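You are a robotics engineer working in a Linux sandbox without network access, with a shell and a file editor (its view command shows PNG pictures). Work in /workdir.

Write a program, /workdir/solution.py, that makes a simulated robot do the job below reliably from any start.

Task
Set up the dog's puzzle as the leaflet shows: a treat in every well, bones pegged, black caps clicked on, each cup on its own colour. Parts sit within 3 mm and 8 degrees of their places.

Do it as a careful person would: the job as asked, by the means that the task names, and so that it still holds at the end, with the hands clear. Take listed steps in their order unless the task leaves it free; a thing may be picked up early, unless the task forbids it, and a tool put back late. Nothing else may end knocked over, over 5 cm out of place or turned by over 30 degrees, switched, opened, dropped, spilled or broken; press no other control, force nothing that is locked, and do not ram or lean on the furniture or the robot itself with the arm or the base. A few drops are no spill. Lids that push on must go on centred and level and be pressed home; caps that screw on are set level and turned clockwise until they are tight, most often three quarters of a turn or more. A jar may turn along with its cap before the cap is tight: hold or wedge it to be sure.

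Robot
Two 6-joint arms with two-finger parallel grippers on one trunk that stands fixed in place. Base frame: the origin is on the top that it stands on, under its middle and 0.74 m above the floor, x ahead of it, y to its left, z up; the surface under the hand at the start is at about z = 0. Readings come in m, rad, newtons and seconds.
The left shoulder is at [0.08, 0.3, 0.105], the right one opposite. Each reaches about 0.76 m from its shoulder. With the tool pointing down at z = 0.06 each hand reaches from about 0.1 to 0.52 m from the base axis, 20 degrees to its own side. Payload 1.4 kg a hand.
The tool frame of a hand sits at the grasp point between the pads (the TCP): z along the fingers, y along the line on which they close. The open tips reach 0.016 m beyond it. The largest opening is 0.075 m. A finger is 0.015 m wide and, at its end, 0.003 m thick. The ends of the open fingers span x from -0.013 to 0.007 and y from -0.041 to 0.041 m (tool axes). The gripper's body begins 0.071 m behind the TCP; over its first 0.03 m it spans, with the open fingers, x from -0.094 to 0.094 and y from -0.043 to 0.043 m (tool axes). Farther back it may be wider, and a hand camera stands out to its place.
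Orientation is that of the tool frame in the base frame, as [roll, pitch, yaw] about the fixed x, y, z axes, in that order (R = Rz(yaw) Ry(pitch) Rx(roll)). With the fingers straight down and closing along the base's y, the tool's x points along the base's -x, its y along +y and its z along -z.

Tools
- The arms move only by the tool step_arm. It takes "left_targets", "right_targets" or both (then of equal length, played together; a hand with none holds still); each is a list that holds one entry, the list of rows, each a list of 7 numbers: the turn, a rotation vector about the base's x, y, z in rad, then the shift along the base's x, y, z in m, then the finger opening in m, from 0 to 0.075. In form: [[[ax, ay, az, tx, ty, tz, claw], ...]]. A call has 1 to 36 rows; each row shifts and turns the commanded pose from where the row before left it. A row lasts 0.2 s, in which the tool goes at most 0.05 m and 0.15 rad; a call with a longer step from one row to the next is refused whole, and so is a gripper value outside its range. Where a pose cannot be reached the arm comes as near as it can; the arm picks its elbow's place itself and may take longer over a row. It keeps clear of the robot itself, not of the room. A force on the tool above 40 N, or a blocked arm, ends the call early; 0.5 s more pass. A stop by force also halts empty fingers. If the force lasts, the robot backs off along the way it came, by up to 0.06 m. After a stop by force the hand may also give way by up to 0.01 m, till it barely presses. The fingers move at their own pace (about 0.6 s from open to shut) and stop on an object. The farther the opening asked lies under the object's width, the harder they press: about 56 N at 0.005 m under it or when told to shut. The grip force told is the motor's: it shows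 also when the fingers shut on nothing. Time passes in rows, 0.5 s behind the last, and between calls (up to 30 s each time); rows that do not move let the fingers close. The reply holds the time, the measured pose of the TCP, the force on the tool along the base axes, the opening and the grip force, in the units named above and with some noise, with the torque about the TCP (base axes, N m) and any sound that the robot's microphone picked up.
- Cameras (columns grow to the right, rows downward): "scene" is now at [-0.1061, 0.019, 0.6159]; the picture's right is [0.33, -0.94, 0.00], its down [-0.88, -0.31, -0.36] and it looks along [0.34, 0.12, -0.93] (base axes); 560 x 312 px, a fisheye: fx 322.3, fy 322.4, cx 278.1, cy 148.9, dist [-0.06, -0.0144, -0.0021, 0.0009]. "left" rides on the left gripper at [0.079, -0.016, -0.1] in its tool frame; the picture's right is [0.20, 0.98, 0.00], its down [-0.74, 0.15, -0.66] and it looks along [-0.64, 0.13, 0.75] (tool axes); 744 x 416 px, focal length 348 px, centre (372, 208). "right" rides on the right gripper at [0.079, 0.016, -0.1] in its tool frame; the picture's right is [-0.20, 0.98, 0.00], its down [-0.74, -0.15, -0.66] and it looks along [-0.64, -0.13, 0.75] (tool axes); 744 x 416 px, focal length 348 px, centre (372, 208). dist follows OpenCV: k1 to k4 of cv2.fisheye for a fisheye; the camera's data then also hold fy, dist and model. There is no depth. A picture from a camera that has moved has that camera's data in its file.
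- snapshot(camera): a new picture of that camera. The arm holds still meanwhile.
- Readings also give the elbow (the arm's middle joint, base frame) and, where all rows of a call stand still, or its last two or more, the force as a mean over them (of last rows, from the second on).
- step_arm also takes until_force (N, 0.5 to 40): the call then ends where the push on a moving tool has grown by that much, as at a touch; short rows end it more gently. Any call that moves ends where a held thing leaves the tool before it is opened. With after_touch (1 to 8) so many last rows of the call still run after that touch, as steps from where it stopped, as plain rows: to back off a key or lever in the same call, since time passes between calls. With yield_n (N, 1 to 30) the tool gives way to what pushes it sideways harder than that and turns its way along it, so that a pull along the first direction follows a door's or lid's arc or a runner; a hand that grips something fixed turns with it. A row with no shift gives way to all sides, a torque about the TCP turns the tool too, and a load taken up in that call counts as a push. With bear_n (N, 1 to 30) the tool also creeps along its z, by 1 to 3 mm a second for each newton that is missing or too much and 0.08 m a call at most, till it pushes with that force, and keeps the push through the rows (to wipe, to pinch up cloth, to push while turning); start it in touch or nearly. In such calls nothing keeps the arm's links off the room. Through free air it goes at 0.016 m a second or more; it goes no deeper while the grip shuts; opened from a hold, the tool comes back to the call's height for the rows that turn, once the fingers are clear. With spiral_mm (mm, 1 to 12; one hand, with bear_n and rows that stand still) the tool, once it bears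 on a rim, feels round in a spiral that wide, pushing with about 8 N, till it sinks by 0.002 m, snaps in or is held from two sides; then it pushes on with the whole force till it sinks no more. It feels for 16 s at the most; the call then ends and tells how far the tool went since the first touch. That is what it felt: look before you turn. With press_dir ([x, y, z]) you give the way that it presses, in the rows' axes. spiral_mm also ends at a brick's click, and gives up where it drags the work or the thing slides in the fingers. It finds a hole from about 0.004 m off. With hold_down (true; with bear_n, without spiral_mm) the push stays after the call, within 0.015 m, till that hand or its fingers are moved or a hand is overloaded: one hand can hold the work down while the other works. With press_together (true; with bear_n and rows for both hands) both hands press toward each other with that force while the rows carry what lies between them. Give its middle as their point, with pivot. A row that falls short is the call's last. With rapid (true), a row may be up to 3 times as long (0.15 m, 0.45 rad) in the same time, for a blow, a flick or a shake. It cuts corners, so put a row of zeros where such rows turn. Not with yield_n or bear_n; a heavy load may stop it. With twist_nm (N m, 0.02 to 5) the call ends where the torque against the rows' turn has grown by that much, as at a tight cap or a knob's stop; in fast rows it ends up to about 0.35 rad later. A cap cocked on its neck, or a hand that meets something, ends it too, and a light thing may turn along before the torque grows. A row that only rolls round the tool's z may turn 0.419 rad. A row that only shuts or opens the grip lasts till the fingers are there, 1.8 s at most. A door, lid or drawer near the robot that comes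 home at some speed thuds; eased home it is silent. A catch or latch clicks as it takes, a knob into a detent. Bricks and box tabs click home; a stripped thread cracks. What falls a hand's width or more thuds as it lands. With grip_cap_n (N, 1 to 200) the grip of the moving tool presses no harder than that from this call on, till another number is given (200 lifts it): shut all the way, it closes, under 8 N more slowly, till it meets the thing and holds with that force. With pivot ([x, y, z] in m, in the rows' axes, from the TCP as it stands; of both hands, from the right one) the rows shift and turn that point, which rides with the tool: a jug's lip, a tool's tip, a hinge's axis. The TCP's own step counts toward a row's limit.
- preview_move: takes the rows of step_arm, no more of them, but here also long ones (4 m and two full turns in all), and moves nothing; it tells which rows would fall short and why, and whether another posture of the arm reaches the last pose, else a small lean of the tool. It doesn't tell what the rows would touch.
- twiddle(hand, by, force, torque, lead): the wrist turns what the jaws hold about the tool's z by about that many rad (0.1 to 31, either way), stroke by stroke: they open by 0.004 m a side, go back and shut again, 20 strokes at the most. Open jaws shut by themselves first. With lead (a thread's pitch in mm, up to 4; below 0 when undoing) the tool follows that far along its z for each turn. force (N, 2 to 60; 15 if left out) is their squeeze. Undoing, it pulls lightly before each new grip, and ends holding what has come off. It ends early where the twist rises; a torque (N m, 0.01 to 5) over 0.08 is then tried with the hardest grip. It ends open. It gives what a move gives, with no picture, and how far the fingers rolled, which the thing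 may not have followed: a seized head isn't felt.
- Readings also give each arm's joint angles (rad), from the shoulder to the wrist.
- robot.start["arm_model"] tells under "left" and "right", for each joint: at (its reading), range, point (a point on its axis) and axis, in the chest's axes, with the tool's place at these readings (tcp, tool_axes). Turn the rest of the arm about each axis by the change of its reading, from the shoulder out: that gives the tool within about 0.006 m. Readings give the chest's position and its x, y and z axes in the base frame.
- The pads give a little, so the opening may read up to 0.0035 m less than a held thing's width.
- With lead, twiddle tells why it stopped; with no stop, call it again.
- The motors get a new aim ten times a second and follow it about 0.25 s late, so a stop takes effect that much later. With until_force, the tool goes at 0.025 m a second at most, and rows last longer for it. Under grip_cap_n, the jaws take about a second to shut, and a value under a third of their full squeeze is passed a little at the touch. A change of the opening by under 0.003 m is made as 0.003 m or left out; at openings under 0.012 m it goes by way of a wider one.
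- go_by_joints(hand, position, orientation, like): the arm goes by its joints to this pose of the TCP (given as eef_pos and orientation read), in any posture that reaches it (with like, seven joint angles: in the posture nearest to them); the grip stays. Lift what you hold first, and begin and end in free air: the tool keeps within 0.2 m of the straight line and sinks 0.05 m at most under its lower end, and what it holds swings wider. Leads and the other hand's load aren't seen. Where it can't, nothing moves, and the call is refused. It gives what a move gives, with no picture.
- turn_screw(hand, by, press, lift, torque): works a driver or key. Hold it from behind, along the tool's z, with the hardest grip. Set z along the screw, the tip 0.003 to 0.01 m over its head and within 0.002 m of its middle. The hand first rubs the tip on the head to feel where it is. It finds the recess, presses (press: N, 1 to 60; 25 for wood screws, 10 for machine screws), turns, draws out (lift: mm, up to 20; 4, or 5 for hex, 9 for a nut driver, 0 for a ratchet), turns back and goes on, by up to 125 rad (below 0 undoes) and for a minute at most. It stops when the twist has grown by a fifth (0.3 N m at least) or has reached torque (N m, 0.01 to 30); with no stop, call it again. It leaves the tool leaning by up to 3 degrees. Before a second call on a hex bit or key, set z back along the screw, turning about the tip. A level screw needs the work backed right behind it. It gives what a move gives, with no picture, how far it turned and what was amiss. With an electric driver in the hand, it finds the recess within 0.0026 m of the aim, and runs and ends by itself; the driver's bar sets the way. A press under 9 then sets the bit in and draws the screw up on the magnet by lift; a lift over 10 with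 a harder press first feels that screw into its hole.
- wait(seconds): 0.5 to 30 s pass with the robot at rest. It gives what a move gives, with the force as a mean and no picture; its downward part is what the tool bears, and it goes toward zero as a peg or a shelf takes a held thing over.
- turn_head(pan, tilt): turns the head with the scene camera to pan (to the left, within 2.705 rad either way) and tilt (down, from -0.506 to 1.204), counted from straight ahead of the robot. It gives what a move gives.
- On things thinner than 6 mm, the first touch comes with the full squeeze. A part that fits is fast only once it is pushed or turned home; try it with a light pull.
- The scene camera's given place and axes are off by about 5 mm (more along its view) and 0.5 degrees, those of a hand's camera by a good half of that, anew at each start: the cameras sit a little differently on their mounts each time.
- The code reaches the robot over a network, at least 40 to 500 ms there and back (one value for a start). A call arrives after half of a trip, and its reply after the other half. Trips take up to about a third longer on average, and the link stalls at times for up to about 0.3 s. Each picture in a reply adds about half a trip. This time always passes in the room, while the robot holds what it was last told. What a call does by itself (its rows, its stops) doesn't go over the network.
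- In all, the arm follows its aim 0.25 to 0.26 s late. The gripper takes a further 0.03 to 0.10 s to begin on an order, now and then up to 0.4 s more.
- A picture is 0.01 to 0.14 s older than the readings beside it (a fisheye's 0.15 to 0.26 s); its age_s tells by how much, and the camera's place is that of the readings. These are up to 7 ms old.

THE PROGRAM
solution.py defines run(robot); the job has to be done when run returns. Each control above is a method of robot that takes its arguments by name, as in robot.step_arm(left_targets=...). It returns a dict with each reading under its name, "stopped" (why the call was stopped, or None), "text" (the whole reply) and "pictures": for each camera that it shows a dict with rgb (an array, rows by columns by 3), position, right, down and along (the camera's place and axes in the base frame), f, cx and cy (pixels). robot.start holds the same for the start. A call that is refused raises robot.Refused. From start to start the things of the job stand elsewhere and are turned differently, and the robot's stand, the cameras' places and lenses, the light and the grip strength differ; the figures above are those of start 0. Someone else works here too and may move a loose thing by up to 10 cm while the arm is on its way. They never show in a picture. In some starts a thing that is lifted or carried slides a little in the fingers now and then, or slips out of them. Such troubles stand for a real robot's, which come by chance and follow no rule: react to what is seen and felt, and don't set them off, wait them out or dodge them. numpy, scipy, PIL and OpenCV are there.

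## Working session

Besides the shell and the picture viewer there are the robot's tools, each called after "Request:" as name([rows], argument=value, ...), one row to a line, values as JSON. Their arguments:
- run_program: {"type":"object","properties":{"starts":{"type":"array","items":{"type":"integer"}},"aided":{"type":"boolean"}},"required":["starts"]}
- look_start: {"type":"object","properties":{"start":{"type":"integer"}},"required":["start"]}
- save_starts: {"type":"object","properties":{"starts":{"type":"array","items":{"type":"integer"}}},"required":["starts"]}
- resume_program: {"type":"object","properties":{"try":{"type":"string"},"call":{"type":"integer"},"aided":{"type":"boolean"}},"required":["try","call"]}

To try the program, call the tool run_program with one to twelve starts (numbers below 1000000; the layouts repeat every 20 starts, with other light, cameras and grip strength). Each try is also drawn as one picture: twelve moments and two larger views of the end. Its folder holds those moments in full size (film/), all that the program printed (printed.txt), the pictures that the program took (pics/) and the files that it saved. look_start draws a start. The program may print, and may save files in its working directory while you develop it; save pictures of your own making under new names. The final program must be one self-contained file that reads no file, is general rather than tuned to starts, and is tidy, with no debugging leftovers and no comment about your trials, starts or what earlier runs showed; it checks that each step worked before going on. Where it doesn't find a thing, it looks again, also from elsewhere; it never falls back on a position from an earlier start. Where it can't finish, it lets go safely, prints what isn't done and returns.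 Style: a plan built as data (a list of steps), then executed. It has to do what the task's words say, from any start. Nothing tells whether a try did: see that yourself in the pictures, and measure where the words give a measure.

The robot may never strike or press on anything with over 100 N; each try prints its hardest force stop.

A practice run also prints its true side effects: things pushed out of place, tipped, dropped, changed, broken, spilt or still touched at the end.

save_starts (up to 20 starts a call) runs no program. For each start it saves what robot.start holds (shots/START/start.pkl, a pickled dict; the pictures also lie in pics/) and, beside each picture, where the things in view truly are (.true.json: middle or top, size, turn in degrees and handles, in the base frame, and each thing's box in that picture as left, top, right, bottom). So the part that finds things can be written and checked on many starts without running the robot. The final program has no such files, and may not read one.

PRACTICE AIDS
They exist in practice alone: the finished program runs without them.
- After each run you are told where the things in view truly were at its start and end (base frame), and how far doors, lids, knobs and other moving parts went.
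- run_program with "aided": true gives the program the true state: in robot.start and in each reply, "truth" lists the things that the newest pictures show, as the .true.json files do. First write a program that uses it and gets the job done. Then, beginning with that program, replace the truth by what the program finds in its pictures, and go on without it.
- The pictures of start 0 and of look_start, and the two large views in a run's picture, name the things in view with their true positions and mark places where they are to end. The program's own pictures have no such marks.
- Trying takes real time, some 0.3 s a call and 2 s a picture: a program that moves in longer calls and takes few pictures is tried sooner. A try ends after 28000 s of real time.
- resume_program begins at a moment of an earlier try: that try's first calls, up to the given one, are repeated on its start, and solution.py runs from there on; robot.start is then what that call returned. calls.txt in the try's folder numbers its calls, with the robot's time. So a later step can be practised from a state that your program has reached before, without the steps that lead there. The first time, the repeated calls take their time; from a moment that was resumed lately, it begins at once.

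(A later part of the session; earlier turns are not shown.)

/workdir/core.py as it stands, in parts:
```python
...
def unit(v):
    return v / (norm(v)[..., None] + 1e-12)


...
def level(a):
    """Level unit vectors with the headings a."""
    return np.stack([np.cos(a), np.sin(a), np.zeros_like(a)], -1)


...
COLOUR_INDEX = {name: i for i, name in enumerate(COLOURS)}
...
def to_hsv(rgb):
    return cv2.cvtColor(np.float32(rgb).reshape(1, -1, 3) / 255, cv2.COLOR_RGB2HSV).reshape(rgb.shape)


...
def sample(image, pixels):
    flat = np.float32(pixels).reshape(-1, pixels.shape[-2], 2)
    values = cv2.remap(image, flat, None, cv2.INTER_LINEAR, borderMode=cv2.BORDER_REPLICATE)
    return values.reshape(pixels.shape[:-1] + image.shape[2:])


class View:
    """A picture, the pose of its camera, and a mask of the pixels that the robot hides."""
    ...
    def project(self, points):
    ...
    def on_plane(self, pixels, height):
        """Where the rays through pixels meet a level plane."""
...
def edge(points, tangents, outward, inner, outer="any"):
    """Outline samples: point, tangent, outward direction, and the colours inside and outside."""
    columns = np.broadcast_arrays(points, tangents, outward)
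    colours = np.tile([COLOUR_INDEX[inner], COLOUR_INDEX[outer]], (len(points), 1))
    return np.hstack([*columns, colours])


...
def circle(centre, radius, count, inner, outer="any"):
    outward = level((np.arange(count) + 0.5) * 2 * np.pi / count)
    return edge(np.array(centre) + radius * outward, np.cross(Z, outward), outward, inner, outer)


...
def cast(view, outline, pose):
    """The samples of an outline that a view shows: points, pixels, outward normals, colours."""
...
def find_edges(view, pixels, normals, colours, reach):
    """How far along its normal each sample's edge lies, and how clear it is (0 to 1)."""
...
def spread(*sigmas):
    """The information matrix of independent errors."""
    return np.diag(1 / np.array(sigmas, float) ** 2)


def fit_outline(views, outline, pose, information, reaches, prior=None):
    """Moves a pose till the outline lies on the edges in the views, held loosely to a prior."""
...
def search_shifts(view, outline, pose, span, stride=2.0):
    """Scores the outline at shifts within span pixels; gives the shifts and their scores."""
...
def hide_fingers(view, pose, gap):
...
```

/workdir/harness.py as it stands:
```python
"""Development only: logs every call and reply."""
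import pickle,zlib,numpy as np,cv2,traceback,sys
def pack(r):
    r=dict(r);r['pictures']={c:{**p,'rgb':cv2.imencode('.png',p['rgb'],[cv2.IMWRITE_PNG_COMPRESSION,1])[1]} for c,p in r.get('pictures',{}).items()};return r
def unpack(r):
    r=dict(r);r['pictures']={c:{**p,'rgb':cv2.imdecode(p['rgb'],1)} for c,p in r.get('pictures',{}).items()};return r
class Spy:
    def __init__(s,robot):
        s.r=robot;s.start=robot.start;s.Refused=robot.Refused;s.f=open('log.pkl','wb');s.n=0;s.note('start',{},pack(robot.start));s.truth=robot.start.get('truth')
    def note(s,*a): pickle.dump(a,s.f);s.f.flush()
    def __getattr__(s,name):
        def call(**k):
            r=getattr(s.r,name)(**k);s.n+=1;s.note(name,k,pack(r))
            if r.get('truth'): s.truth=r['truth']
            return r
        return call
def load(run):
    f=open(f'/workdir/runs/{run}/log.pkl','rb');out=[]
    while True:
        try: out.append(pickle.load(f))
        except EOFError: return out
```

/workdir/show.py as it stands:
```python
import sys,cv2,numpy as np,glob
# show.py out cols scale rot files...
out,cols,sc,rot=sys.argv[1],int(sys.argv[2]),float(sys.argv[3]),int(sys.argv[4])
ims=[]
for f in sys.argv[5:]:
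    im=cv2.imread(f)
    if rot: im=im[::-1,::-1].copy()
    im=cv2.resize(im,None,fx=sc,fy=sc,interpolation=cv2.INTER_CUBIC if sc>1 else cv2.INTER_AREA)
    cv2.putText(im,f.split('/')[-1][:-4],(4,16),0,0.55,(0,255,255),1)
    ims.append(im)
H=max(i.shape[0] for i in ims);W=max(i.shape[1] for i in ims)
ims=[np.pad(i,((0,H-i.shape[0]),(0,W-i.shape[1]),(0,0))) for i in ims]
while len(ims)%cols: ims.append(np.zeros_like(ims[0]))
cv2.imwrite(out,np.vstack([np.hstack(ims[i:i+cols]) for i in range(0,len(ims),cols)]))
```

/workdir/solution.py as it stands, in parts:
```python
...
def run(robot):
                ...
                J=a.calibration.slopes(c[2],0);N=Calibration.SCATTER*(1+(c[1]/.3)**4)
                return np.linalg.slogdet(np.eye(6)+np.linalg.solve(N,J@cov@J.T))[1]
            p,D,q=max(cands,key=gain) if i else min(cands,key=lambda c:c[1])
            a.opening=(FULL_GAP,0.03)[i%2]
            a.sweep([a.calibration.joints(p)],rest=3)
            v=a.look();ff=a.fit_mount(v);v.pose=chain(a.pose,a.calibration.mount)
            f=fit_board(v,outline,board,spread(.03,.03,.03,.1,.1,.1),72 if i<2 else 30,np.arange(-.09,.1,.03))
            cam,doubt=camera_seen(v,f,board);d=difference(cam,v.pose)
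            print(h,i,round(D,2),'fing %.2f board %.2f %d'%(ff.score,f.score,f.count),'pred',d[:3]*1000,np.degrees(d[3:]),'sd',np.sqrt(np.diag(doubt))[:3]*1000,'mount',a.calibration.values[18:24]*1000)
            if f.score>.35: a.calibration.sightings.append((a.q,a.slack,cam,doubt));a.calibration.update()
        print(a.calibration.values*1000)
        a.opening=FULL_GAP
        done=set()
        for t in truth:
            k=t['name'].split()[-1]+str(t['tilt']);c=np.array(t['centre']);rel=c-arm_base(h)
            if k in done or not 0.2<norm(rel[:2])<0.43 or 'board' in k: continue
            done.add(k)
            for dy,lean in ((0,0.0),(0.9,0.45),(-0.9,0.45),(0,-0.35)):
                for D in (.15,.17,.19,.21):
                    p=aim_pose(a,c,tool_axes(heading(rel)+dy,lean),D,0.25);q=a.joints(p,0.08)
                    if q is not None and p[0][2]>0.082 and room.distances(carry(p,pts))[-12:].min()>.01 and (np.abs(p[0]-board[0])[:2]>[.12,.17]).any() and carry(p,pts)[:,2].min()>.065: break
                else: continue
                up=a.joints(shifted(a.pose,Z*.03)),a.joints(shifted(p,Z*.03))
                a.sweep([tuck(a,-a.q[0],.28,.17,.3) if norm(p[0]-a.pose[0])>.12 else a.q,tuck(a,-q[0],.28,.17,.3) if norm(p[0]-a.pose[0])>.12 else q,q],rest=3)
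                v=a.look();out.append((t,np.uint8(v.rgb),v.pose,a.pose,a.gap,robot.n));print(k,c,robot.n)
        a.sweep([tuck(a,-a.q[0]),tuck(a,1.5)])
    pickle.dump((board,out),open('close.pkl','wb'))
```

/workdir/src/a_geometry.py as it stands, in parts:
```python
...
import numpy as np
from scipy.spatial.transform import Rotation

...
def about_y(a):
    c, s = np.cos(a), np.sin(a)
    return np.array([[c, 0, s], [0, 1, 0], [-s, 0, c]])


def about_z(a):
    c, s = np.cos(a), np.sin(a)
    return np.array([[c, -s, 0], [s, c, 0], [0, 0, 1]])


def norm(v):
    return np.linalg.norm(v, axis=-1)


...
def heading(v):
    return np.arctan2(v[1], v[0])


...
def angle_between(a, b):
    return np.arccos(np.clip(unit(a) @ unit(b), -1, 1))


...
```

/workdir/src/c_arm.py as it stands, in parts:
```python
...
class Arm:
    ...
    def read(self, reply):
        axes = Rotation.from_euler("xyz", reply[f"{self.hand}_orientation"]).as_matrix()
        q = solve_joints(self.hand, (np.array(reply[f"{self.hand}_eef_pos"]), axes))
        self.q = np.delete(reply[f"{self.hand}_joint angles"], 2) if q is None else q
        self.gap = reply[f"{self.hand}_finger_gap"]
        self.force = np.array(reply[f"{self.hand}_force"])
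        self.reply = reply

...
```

Request:
run_program(starts=[14], aided=true)

```text
start 14: the program ran to its end; ended at 195 s after 64 calls; force stops 0; side effects: none; picture: runs/007_start14/film.png
truly, at the start (base frame, m): marrow treat middle [0.114, 0.222, 0.011], turned 97.0 degrees; marrow treat middle [0.217, 0.193, 0.018], turned 155.0 degrees; marrow treat middle [0.132, 0.162, 0.018], turned -12.0 degrees; marrow treat middle [0.433, 0.398, 0.018], turned -143.0 degrees; marrow treat middle [0.383, 0.277, 0.018], turned 24.0 degrees; marrow treat middle [0.269, 0.275, 0.018], turned -52.0 degrees; green puzzle cup middle [0.409, 0.161, 0.03], turned -64.0 degrees; red puzzle cup middle [0.325, 0.31, 0.03], turned -90.0 degrees; yellow puzzle cup middle [0.428, -0.056, 0.03], turned 12.0 degrees; purple puzzle cup middle [0.305, 0.375, 0.03], turned 161.0 degrees; bone paddle middle [0.424, -0.215, 0.021], turned -81.0 degrees; lock peg middle [0.427, 0.039, 0.028], turned 71.0 degrees; bone paddle middle [0.293, -0.332, 0.021], turned 61.0 degrees; lock peg middle [0.356, -0.23, 0.028], turned 172.0 degrees; black post cap middle [0.056, -0.156, 0.009], turned -141.0 degrees; black post cap middle [0.191, -0.339, 0.018], turned 89.0 degrees
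truly, at the end (base frame, m): marrow treat middle [0.114, 0.222, 0.011], turned 97.0 degrees; marrow treat middle [0.217, 0.193, 0.018], turned 155.0 degrees; marrow treat middle [0.198, 0.408, 0.018], turned 93.0 degrees; marrow treat middle [0.132, 0.162, 0.018], turned -12.0 degrees; marrow treat middle [0.358, 0.381, 0.018], turned -116.0 degrees; marrow treat middle [0.383, 0.277, 0.018], turned 24.0 degrees; marrow treat middle [0.269, 0.275, 0.018], turned -52.0 degrees; marrow treat middle [0.238, 0.431, 0.011], turned 5.0 degrees; green puzzle cup middle [0.409, 0.161, 0.03], turned -64.0 degrees; red puzzle cup middle [0.325, 0.31, 0.03], turned -90.0 degrees; yellow puzzle cup middle [0.428, -0.056, 0.03], turned 12.0 degrees; purple puzzle cup middle [0.305, 0.375, 0.03], turned 161.0 degrees; bone paddle middle [0.424, -0.215, 0.021], turned -81.0 degrees; lock peg middle [0.427, 0.039, 0.028], turned 71.0 degrees; bone paddle middle [0.293, -0.332, 0.021], turned 61.0 degrees; lock peg middle [0.356, -0.23, 0.028], turned 172.0 degrees
.47  6.21  0.37]
left 2 0.3 fing 0.69 board 0.74 488 pred [ 1.1  -0.42  1.55] [-0.37 -0.2   0.08] sd [0.32 0.17 0.27] mount [-1.62  0.11  4.45  5.24  6.18  0.42]
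left 3 0.22 fing 0.68 board 0.89 417 pred [-0.46  0.14 -1.56] [ 0.43 -0.15  0.16] sd [0.21 0.22 0.21] mount [-1.69  0.12  4.3   5.23  7.27  0.43]
left 4 0.22 fing 0.74 board 0.88 403 pred [-1.6  -0.41 -0.74] [ 0.19 -0.32 -0.1 ] sd [0.23 0.24 0.23] mount [-1.68 -0.01  4.53  4.42  6.12 -0.34]
left 5 0.3 fing 0.77 board 0.74 466 pred [ 1.98 -0.75  0.47] [-0.34 -0.41 -0.18] sd [0.34 0.19 0.34] mount [-1.61  0.02  4.48  4.71  5.64 -0.23]
left 6 0.22 fing 0.72 board 0.88 405 pred [-0.2   0.25 -0.74] [ 0.15 -0.06  0.17] sd [0.23 0.24 0.23] mount [-1.66  0.01  4.52  4.63  5.91 -0.35]
[ -9.19  -1.33  -7.42  23.39  24.85 -41.37   0.     1.56   4.17   4.05  -4.49   0.05   3.64   1.89  -0.05   0.71   1.66   0.8   -1.66  -0.01   4.54   4.52
   5.78  -0.47   6.01 -10.2    0.3 ]
treat0 [0.43 0.4  0.02] 24
treat0 [0.43 0.4  0.02] 26
treat0 [0.43 0.4  0.02] 28
treat90 [0.24 0.43 0.01] 30
treat90 [0.24 0.43 0.01] 32
treat90 [0.24 0.43 0.01] 34
cup0 [0.41 0.16 0.03] 37
right 17
right 0 0.22 fing 0.78 board 0.84 400 pred [-5.51  3.27  4.33] [ 3.01 -1.85  0.69] sd [0.25 0.26 0.25] mount [-3.14 -0.16 -0.06 -1.82 -2.42  1.9 ]
right 1 0.3 fing 0.78 board 0.77 460 pred [-0.6   0.54  0.65] [ 0.4  -0.53 -0.05] sd [0.32 0.25 0.42] mount [-3.18  0.   -0.21 -1.89 -1.85  3.29]
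right 2 0.26 fing 0.75 board 0.83 374 pred [-0.03 -1.03 -0.15] [ 0.6  -0.11 -0.29] sd [0.3  0.25 0.37] mount [-3.15  0.07 -0.16 -1.36 -2.16  3.55]
right 3 0.22 fing 0.75 board 0.87 400 pred [-0.37  0.09 -0.64] [-0.1  -0.06 -0.01] sd [0.24 0.24 0.23] mount [-3.07  0.23 -0.18 -0.7  -3.15  4.49]
right 4 0.3 fing 0.82 board 0.82 479 pred [-0.67 -0.27 -0.86] [-0.33 -0.02  0.09] sd [0.25 0.31 0.33] mount [-3.04  0.21 -0.12 -0.76 -3.39  4.31]
right 5 0.3 fing 0.69 board 0.82 385 pred [ 0.89 -0.14  0.3 ] [ 0.14  0.06 -0.11] sd [0.33 0.19 0.28] mount [-3.    0.16 -0.15 -0.91 -3.67  3.96]
right 6 0.22 fing 0.75 board 0.88 328 pred [-0.76 -0.05  0.22] [ 0.03 -0.09 -0.02] sd [0.28 0.23 0.29] mount [-3.    0.18 -0.09 -0.72 -3.92  4.07]
[ -1.63  -6.38 -15.64 -44.66   0.07 -15.63   0.     1.51   3.21   1.75   1.32  -0.09   2.88   1.68   0.05   1.3    1.96   0.51  -3.02   0.21  -0.07  -0.53
  -3.8    4.23  -9.15  -3.39  -0.07]
paddle0 [ 0.42 -0.21  0.02] 55
paddle0 [ 0.42 -0.21  0.02] 57
peg0 [ 0.36 -0.23  0.03] 59
peg0 [ 0.36 -0.23  0.03] 61
peg0 [ 0.36 -0.23  0.03] 63
```

```bash
cd /workdir && ls runs/007_start14/pics/*.png | tr '\n' ' '; python3 show.py v/a.png 2 1 0 runs/007_start14/pics/*5_scene.png runs/007_start14/pics/*9_scene.png 2>/dev/null; cat > t.py <<'E'
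from core import *
import pickle,sys
b,out=pickle.load(open(f'runs/{sys.argv[1]}/close.pkl','rb'));ims=[]
for t,rgb,pose,tool,gap,n in out:
    im=rgb[::-1,::-1,::-1].copy();cv2.putText(im,t['name']+str(n),(4,16),0,.6,(0,255,255),1);ims.append(cv2.resize(im,None,fx=.75,fy=.75))
while len(ims)%3: ims.append(ims[0]*0)
cv2.imwrite('v/b.png',np.vstack([np.hstack(ims[i:i+3]) for i in range(0,len(ims),3)]))
E
python3 t.py 007_start14
```

```text
runs/007_start14/pics/000_left.png runs/007_start14/pics/000_right.png runs/007_start14/pics/000_scene.png runs/007_start14/pics/005_scene.png runs/007_start14/pics/010_scene.png runs/007_start14/pics/014_left.png runs/007_start14/pics/017_left.png runs/007_start14/pics/020_left.png runs/007_start14/pics/023_left.png runs/007_start14/pics/025_left.png runs/007_start14/pics/028_left.png runs/007_start14/pics/031_left.png runs/007_start14/pics/034_left.png runs/007_start14/pics/036_left.png runs/007_start14/pics/039_left.png runs/007_start14/pics/041_left.png runs/007_start14/pics/044_left.png runs/007_start14/pics/047_left.png runs/007_start14/pics/051_left.png runs/007_start14/pics/057_right.png runs/007_start14/pics/060_right.png runs/007_start14/pics/062_right.png runs/007_start14/pics/065_right.png runs/007_start14/pics/067_right.png runs/007_start14/pics/070_right.png runs/007_start14/pics/072_right.png runs/007_start14/pics/075_right.png runs/007_start14/pics/077_right.png runs/007_start14/pics/080_right.png runs/007_start14/pics/082_right.png runs/007_start14/pics/085_right.png 
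```

View /workdir/v/b.png

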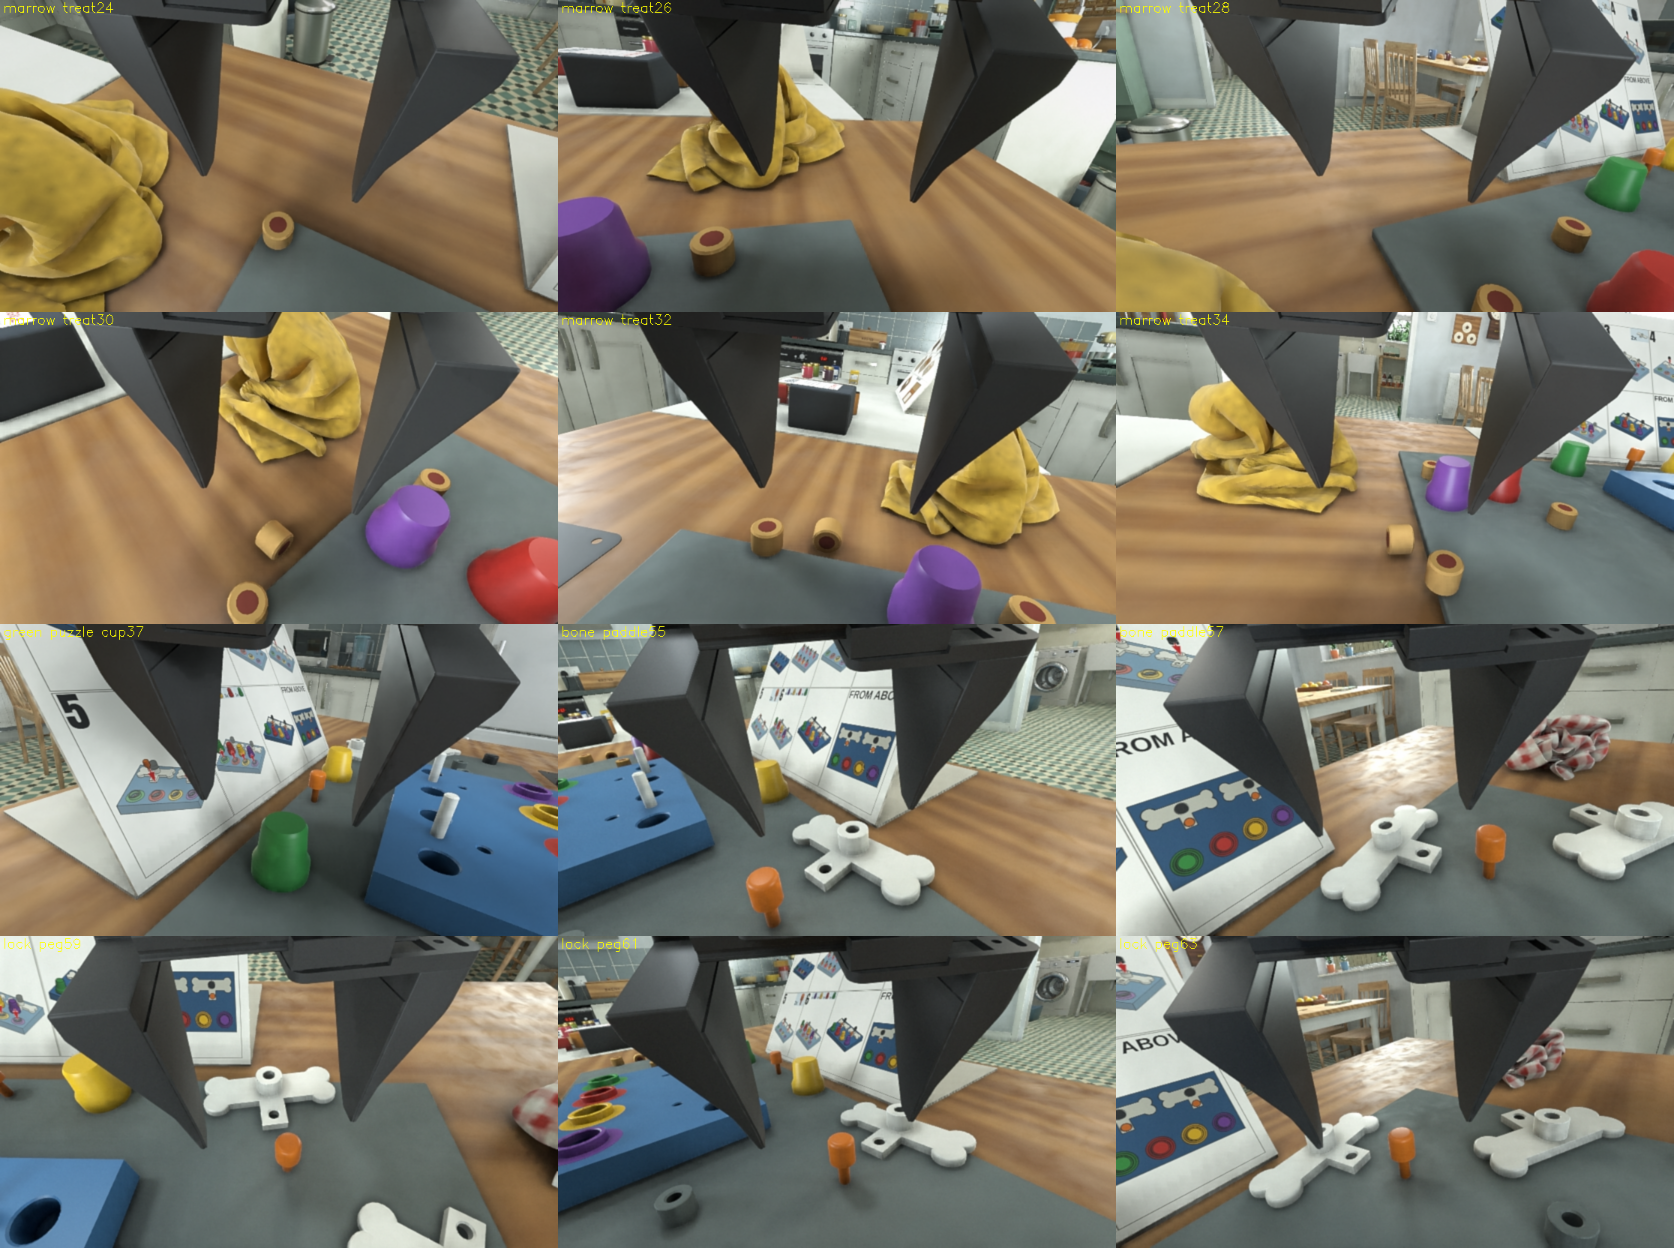

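```bash
cd /workdir && cat > t.py <<'E'
from core import *
import pickle,sys
b,out=pickle.load(open('runs/007_start14/close.pkl','rb'))
def mk(o):
    v=View(dict(rgb=o[1],right=X,down=Y,along=Z,position=X,f=348.3,cx=372,cy=208),o[2]);v.rgb=np.float32(o[1]);return v
O={o[5]:o for o in out}
def rect(v,c,u,w,half,S=6):
    g=np.arange(-half[0],half[0],1/S)/1000;h=np.arange(half[1],-half[1],-1/S)/1000
    P=c+g[None,:,None]*u+h[:,None,None]*w
    im=np.uint8(sample(v.rgb,v.project(P)))[...,::-1].copy()
    for k in range(-half[0]//10*10+10,half[0],10):
        for m in range(-half[1]//10*10+10,half[1],10): cv2.circle(im,(int((k+half[0])*S),int((half[1]-m)*S)),1 if k or m else 3,(0,0,255),-1)
    return im
ims=[]
st=np.array([-.003,-.0035,0])*0
for n in (59,55):
    v=mk(O[n]);a=np.radians(-81);ims.append(rect(v,np.array([.424,-.215,.016])+[-0.004,-0.003,0],level(a),level(a+np.pi/2),(70,45)))
row=[]
for n,c in ((37,[.409,.161,.03]),(63,[.356,-.23,.028]),(34,[.238,.431,.011]),(32,[.198,.408,.018])):
    v=mk(O[n]);c=np.array(c);d=unit(c-v.pose[0]);u=unit(np.cross(d,Z));px=v.project(c)
    row.append(rect(v,c,u,np.cross(u,d),(35,40)))
cv2.imwrite('v/b.png',np.vstack([np.hstack(ims),np.hstack(row)]))
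E
python3 t.py; python3 show.py v/a.png 2 1.5 0 runs/007_start14/pics/005_scene.png runs/007_start14/pics/010_scene.png
```

```text
(no output)
```

View /workdir/v/b.png

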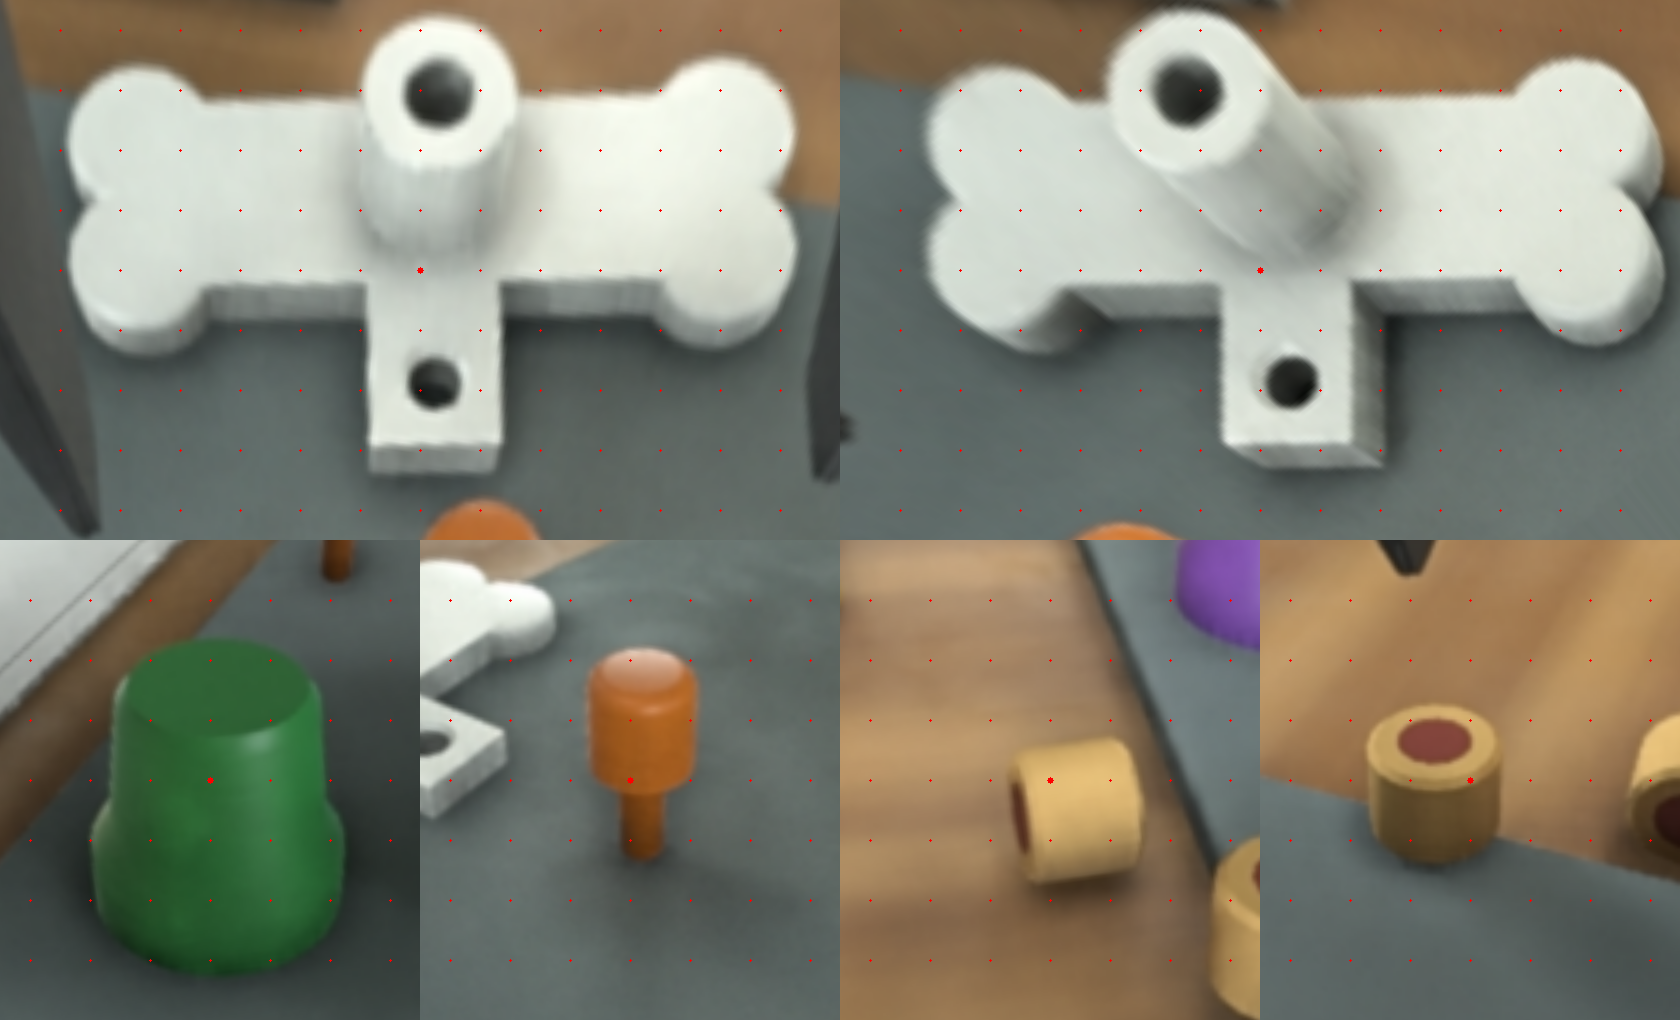

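View /workdir/v/a.png

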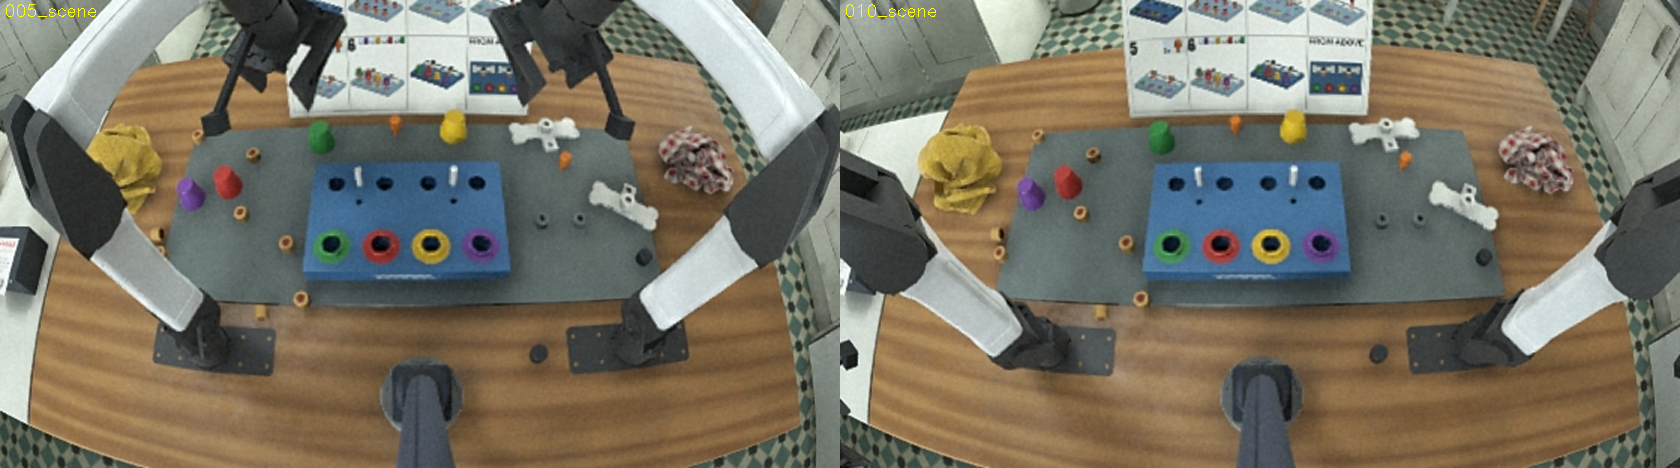

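```bash
cd /workdir && cat > src/bb_shapes.py <<'E'
# ----------------------------------------------------------------------------------- the parts

class Shape:
    """A solid made of lofts (stacks of closed rings), with round marks on its faces."""
    VOXEL = 0.0005
    STRIDES = np.array([0.0015, 0.003, 0.005, 0.008, 0.012, 0.017, 0.023, 0.03])

    def __init__(self, colour, lofts, marks=(), spacing=0.002):
        self.colour = colour
        self.corners = np.vstack([loft.reshape(-1, 3) for loft in lofts])
        self.low, self.high = self.corners.min(0), self.corners.max(0)
        edges = [part for loft in lofts for part in self.loft_edges(loft, spacing)]
        for centre, radius, inner in marks:
            facing = np.tile(Z * np.sign(centre[2] - self.low[2] - 0.001), (24, 1))
            edges.append(np.hstack([circle(centre, radius, 24, inner, colour), facing, -facing]))
        self.edges = np.vstack(edges)
        self.crease = np.abs((self.edges[:, 11:14] * self.edges[:, 14:]).sum(1)) < 0.3
        self.solid = np.zeros(self.voxel(self.high)[::-1] + 2, np.uint8)
        for loft, layer in product(lofts, range(len(self.solid))):
            z, heights = self.low[2] + (layer - 1) * self.VOXEL, loft[:, 0, 2]
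            if heights[0] <= z <= heights[-1]:
                ring = np.array([np.interp(z, heights, v) for v in loft.reshape(len(loft), -1).T]).reshape(-1, 3)
                cv2.fillPoly(self.solid[layer], [np.int32(self.voxel(ring)[:, :2])], 1)
        self.solid = binary_erosion(self.solid, iterations=2)

    def voxel(self, points):
        return np.round((points - self.low) / self.VOXEL).astype(int) + 1

    def loft_edges(self, loft, spacing):
        ahead = np.roll(loft, -1, 1)
        sides = unit(np.cross(ahead[:-1] - loft[:-1], loft[1:] - loft[:-1]))
        faces = np.concatenate([[0 * loft[0] - Z], sides, [0 * loft[0] + Z]])
        for starts, ends, a, b in ((loft, ahead, faces[:-1], faces[1:]), (loft[:-1], loft[1:], np.roll(sides, 1, 1), sides)):
            starts, ends, a, b = (v.reshape(-1, 3) for v in (starts, ends, a, b))
            counts = np.maximum(np.round(norm(ends - starts) / spacing), 1).astype(int)
            i = np.repeat(np.arange(len(counts)), counts)
            parts = np.concatenate([(np.arange(n) + 0.5) / n for n in counts])[:, None]
            samples = edge(starts[i] + (ends - starts)[i] * parts, unit(ends - starts)[i], unit(a + b)[i], self.colour)
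            yield np.hstack([samples, a[i], b[i]])

    def __call__(self, eye):
        """The outline as seen from an eye: silhouettes, sharp creases and marks."""
        rays = eye - self.edges[:, :3]
        a, b = (rays * self.edges[:, 11:14]).sum(1) > 0, (rays * self.edges[:, 14:]).sum(1) > 0
        chosen = (a != b) | (a & self.crease)
        samples = self.edges[chosen, :11]
        samples[(a & b)[chosen], 10] = COLOUR_INDEX[self.colour]
        cells = self.voxel(samples[:, None, :3] + unit(rays[chosen])[:, None] * self.STRIDES[:, None])
        x, y, z = np.moveaxis(np.clip(cells, 0, np.array(self.solid.shape[::-1]) - 1), -1, 0)
        return samples[~self.solid[z, y, x].any(1)]


def turned(*profile, facets=40):
    """The loft of a round solid from its (radius, height) profile in mm."""
    return np.array([r * level(np.arange(facets) * 2 * np.pi / facets) + Z * z for r, z in profile]) / 1000


def bone_plate(half_width=15.5, lobe=(10.0, 49.0, 12.0), tab=(42.0, 11.0), thickness=6.0):
    across, along, radius = lobe
    arc = np.linspace(-np.arccos((half_width - across) / radius), np.arccos(-across / radius), 22)
    quarter = [across, along, 0] + radius * level(arc)
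    half = np.vstack([quarter, quarter[-2::-1] * [-1, 1, 1], [[-half_width, tab[1], 0], [-tab[0], tab[1], 0]]])
    ring = np.vstack([half, half[::-1] * [1, -1, 1]])
    return np.array([ring - Z * 12, ring + Z * (thickness - 12)]) / 1000


E
sed -i 's/^from scipy.spatial.transform/from scipy.ndimage import binary_erosion\nfrom scipy.spatial.transform/' src/a_geometry.py
cat > build.sh <<'E'
#!/bin/bash
cd /workdir; cat $(LC_ALL=C ls src/*.py) > core.py
E
./build.sh; LC_ALL=C ls src
cat > dims.py <<'E'
from core import *
import pickle,sys,time
from scipy.optimize import least_squares
np.set_printoptions(precision=2,suppress=True,linewidth=160)
def mk(o):
    v=View(dict(rgb=o[1],right=X,down=Y,along=Z,position=X,f=348.3,cx=372,cy=208),o[2]);v.rgb=np.float32(o[1]);v.hsv=to_hsv(v.rgb);hide_fingers(v,o[3],o[4]);return v
def draw(v,shape,pose,size=300,r=None):
    p,px,n,c=cast(v,shape,pose);ctr=v.project(pose[0]);r=r or np.abs(px-ctr).max()+10;s=size/2/r
    M=np.array([[-s,0,size/2+s*ctr[0]],[0,-s,size/2+s*ctr[1]]]);im=cv2.warpAffine(np.uint8(v.rgb[...,::-1]),M,(size,size),flags=cv2.INTER_CUBIC)
    for q in px: cv2.circle(im,tuple(np.int32((M@[*q,1])*16)),12,(255,255,0),-1,cv2.LINE_AA,4)
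    return im
def sheet(ims,cols,name='v/b.png'):
    ims=list(ims)
    while len(ims)%cols: ims.append(ims[0]*0)
    cv2.imwrite(name,np.vstack([np.hstack(ims[i:i+cols]) for i in range(0,len(ims),cols)]))
M={'treat':(lambda p:Shape('tan',[turned((11-p[1],-p[2]),(p[0],p[1]-p[2]),(p[0],p[2]-p[1]),(11-p[1],p[2]))],[(Z*p[2]/1000,p[3]/1000,'marrow'),(-Z*p[2]/1000,p[3]/1000,'marrow')]),[11,1.2,9,6.2]),
 'peg':(lambda p:Shape('orange',[turned((p[0]-.8,-19),(p[0],-18),(p[0],p[1]),(p[2]-p[3],p[1]+.01),(p[2],p[1]+p[3]),(p[2],19-p[4]),(p[2]-.3*p[4],19-.3*p[4]),(p[2]-p[4],19))]),[3.7,-3,9,1.5,2.5]),
 'cup':(lambda p,c='green':Shape(c,[turned((p[0],-21),(p[1],p[2]),(p[3],p[4]),(p[5],19.5),(p[6],21),facets=56)]),[22,21.5,-9,18.5,-3,17,15.5]),
 'paddle':(lambda p:Shape('white',[bone_plate(p[0],p[1:4],p[4:6],p[6]),turned((p[7],p[6]-12),(p[7],12))],[(Z*.012,p[8]/1000,'dark'),(np.array([-.032,0,p[6]/1000-.012]),p[9]/1000,'dark')]),[15.5,10,49,12,42,11,6,12,5.4,4.4]),
 'cap':(lambda p:Shape('black',[turned((p[0]-p[1],-p[3]),(p[0],p[1]-p[3]),(p[0],p[3]-p[2]),(p[0]-p[2],p[3]))]),[11,.8,1.5,9])}
def start_pose(t):
    c=np.array(t['centre']);a=np.radians(t['yaw'])
    if 'paddle' in t['name']: return c+level(a+np.pi/2)*.010,about_z(a+np.pi/2)
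    return c,np.eye(3)
def first_fit(v,sh,t):
    p=start_pose(t);best=None
    for R in ([p[1]] if not t['tilt'] else [about_z(a)@about_y(np.radians(t['tilt'])) for a in np.arange(0,6.28,.4)]):
        s,sc=search_shifts(v,sh,(p[0],R),30,2);q=(v.on_plane(v.project(p[0])+s[sc.argmax()],p[0][2]),R)
        f=fit_outline([v],sh,q,spread(.01,.01,.004,*([.01,.01] if not t['tilt'] else [.3,.3]),.3),(6,4,3,2,2))
        if best is None or f.score>best.score: best=f
    return best
if __name__=='__main__':
    out=[o for r in sys.argv[2:] for o in pickle.load(open(f'runs/{r}/close.pkl','rb'))[1]];ims=[]
    for k in sys.argv[1].split(','):
        make,p=M[k];p=np.array(p,float);items=[]
        for o in out:
            if o[0]['name'].split()[-1]!=k: continue
            mk1=(lambda p,c=o[0]['name'].split()[0]:make(p,c)) if k=='cup' else make
            v=mk(o);f=first_fit(v,mk1(p),o[0])
            if f.score>.4: items.append([v,f.pose,mk1,o[0]])
        def cost(p):
            tot=0;cache={}
            for it in items:
                sh=cache.get(it[3]['name']) or cache.setdefault(it[3]['name'],it[2](p))
                pr=(np.append(it[1][0][:2],it[3]['centre'][2]),it[1][1] if it[3]['tilt'] else about_z(heading(it[1][1][:,0])))
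                f=fit_outline([it[0]],sh,it[1],spread(.01,.01,.0003,*([.003,.003] if not it[3]['tilt'] else [.1,.1]),.3),(2,2),prior=pr)
                _,px,n,c=cast(it[0],sh,f.pose);o,cl=find_edges(it[0],px,n,c,2.5);tot+=(cl*np.log1p((o/.5)**2)).sum()/cl.sum()
            return tot/len(items)
        c0=cost(p);print(k,len(items),c0)
        for step in (.6,.3,.3,.15,.1):
            for i in range(len(p)):
                for s in (1,-1):
                    q=p.copy();q[i]+=s*step
                    if k in('treat','cap') and (q[:3]<.1).any(): continue
                    c=cost(q)
                    if c<c0-1e-4: p,c0=q,c;break
        print(k,p,c0)
        for it in items:
            f=fit_outline([it[0]],it[2](p),it[1],spread(.01,.01,.02,.2,.2,.3),(3,2,2));print('  ',round(f.score,2),f.count,(f.pose[0]-start_pose(it[3])[0])*1000,'tilt',np.degrees(angle_between(f.pose[1][:,2],Z)).round(1),it[3]['tilt']);ims.append(draw(it[0],it[2](p),f.pose,280))
    sheet(ims[:18],6)
E
time python3 dims.py treat,peg,cup,paddle 007_start14
```

```text
a_geometry.py
b_vision.py
bb_shapes.py
c_arm.py
d_survey.py
e_room.py
treat 3 0.6510783595389298
treat [10.85  1.8   9.    5.9 ] 0.34453364739946063
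   0.74 78 [-6.25 -0.94 -2.1 ] tilt 1.4 0
   0.48 82 [-7.28 -3.57  0.8 ] tilt 87.5 90
   0.47 80 [-5.14 -5.66  1.83] tilt 89.5 90
peg 3 0.724798271173781
peg [ 3.7  -3.2   8.85  0.9   3.65] 0.5140331458989298
   0.65 84 [ 2.68 -5.22 -2.82] tilt 3.0 0
   0.64 93 [-0.03 -7.47  0.33] tilt 1.1 0
   0.6 97 [ 3.86 -6.93 -0.62] tilt 10.8 0
cup 1 1.3861703225599902
cup [22.   21.5  -9.25 17.6  -2.1  17.9  16.7 ] 0.6540628400075772
   0.51 108 [-0.18 -2.31 -5.16] tilt 3.4 0
paddle 2 1.1126028357463287
paddle [15.35 10.   48.7  12.   42.45 10.55  7.2  11.85  5.25  4.4 ] 0.7853819647401459
   0.6 423 [ 0.94 -5.42 -1.74] tilt 0.1 0
   0.58 425 [ 2.46 -3.33 -0.46] tilt 0.4 0
real	0m10.267s
user	0m10.031s
sys	0m0.185s
```

View /workdir/v/b.png

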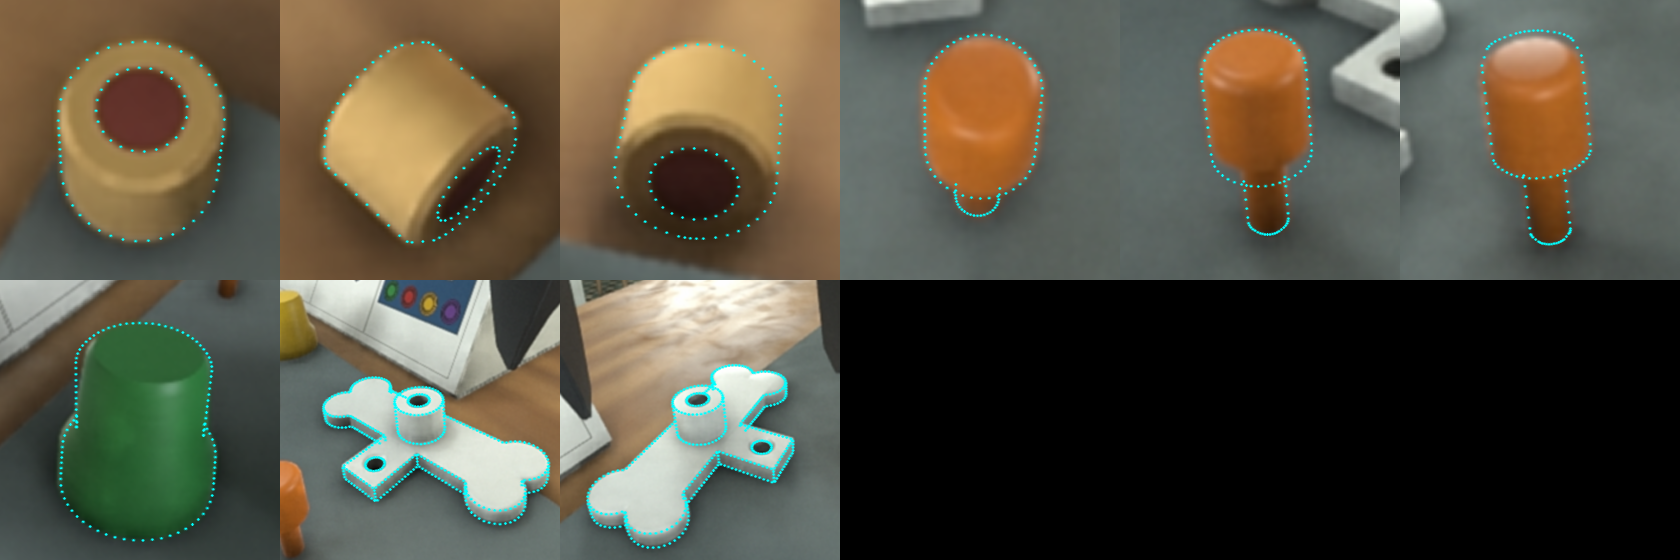

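```bash
cd /workdir && cat > t.py <<'E'
from harness import *
seen=set()
for n,k,r in load('007_start14'):
    for t in r.get('truth') or []:
        if t['name'] not in seen: seen.add(t['name']);print(t)
E
python3 t.py
python3 - <<'E'
s=open('/workdir/solution.py').read()
s=s.replace("if k in done or not 0.2<norm(rel[:2])<0.43 or 'board' in k: continue","if (k in done and 'cap' not in k and 'cup' not in k) or not 0.15<norm(rel[:2])<0.46 or 'board' in k: continue")
s=s.replace("for dy,lean in ((0,0.0),(0.9,0.45),(-0.9,0.45),(0,-0.35)):","for dy,lean in ((0,0.1 if norm(rel[:2])<.38 else .3),(0.9,0.45),(-0.9,0.45)):")
s=s.replace("print(h,i,round(D,2)","0 and print(h,i,round(D,2)").replace(";print(k,c,robot.n)","")
s=s.replace("        done=set()\n","        done=set();truth=list({(t['name'],tuple(t['centre'])):t for t in truth+robot.all}.values())\n")
open('/workdir/solution.py','w').write(s)
s=open('/workdir/harness.py').read()
s=s.replace("s.truth=robot.start.get('truth')","s.truth=robot.start.get('truth');s.all=list(s.truth or [])").replace("s.truth=r['truth']","s.truth=r['truth'];s.all+=s.truth")
open('/workdir/harness.py','w').write(s)
E
```

```text
{'name': 'marrow treat', 'centre': [0.114, 0.222, 0.011], 'size': [0.022, 0.022, 0.018], 'yaw': 97.0, 'tilt': 90, 'foot_top_z': [-0.005, 0.026]}
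{'name': 'green puzzle cup', 'centre': [0.409, 0.161, 0.03], 'size': [0.044, 0.044, 0.042], 'yaw': -64.0, 'tilt': 0, 'foot_top_z': [0.009, 0.051]}
{'name': 'red puzzle cup', 'centre': [0.325, 0.31, 0.03], 'size': [0.044, 0.044, 0.042], 'yaw': -90.0, 'tilt': 0, 'foot_top_z': [0.009, 0.051]}
{'name': 'yellow puzzle cup', 'centre': [0.428, -0.056, 0.03], 'size': [0.044, 0.044, 0.042], 'yaw': 12.0, 'tilt': 0, 'foot_top_z': [0.009, 0.051]}
{'name': 'purple puzzle cup', 'centre': [0.305, 0.375, 0.03], 'size': [0.044, 0.044, 0.042], 'yaw': 161.0, 'tilt': 0, 'foot_top_z': [0.009, 0.051]}
{'name': 'bone paddle', 'centre': [0.424, -0.215, 0.021], 'size': [0.123, 0.066, 0.024], 'yaw': -81.0, 'tilt': 0, 'foot_top_z': [0.009, 0.033]}
{'name': 'lock peg', 'centre': [0.427, 0.039, 0.028], 'size': [0.018, 0.018, 0.038], 'yaw': 71.0, 'tilt': 0, 'foot_top_z': [0.009, 0.047]}
{'name': 'black post cap', 'centre': [0.056, -0.156, 0.009], 'size': [0.024, 0.024, 0.018], 'yaw': -141.0, 'tilt': 0, 'foot_top_z': [0.0, 0.018]}
```

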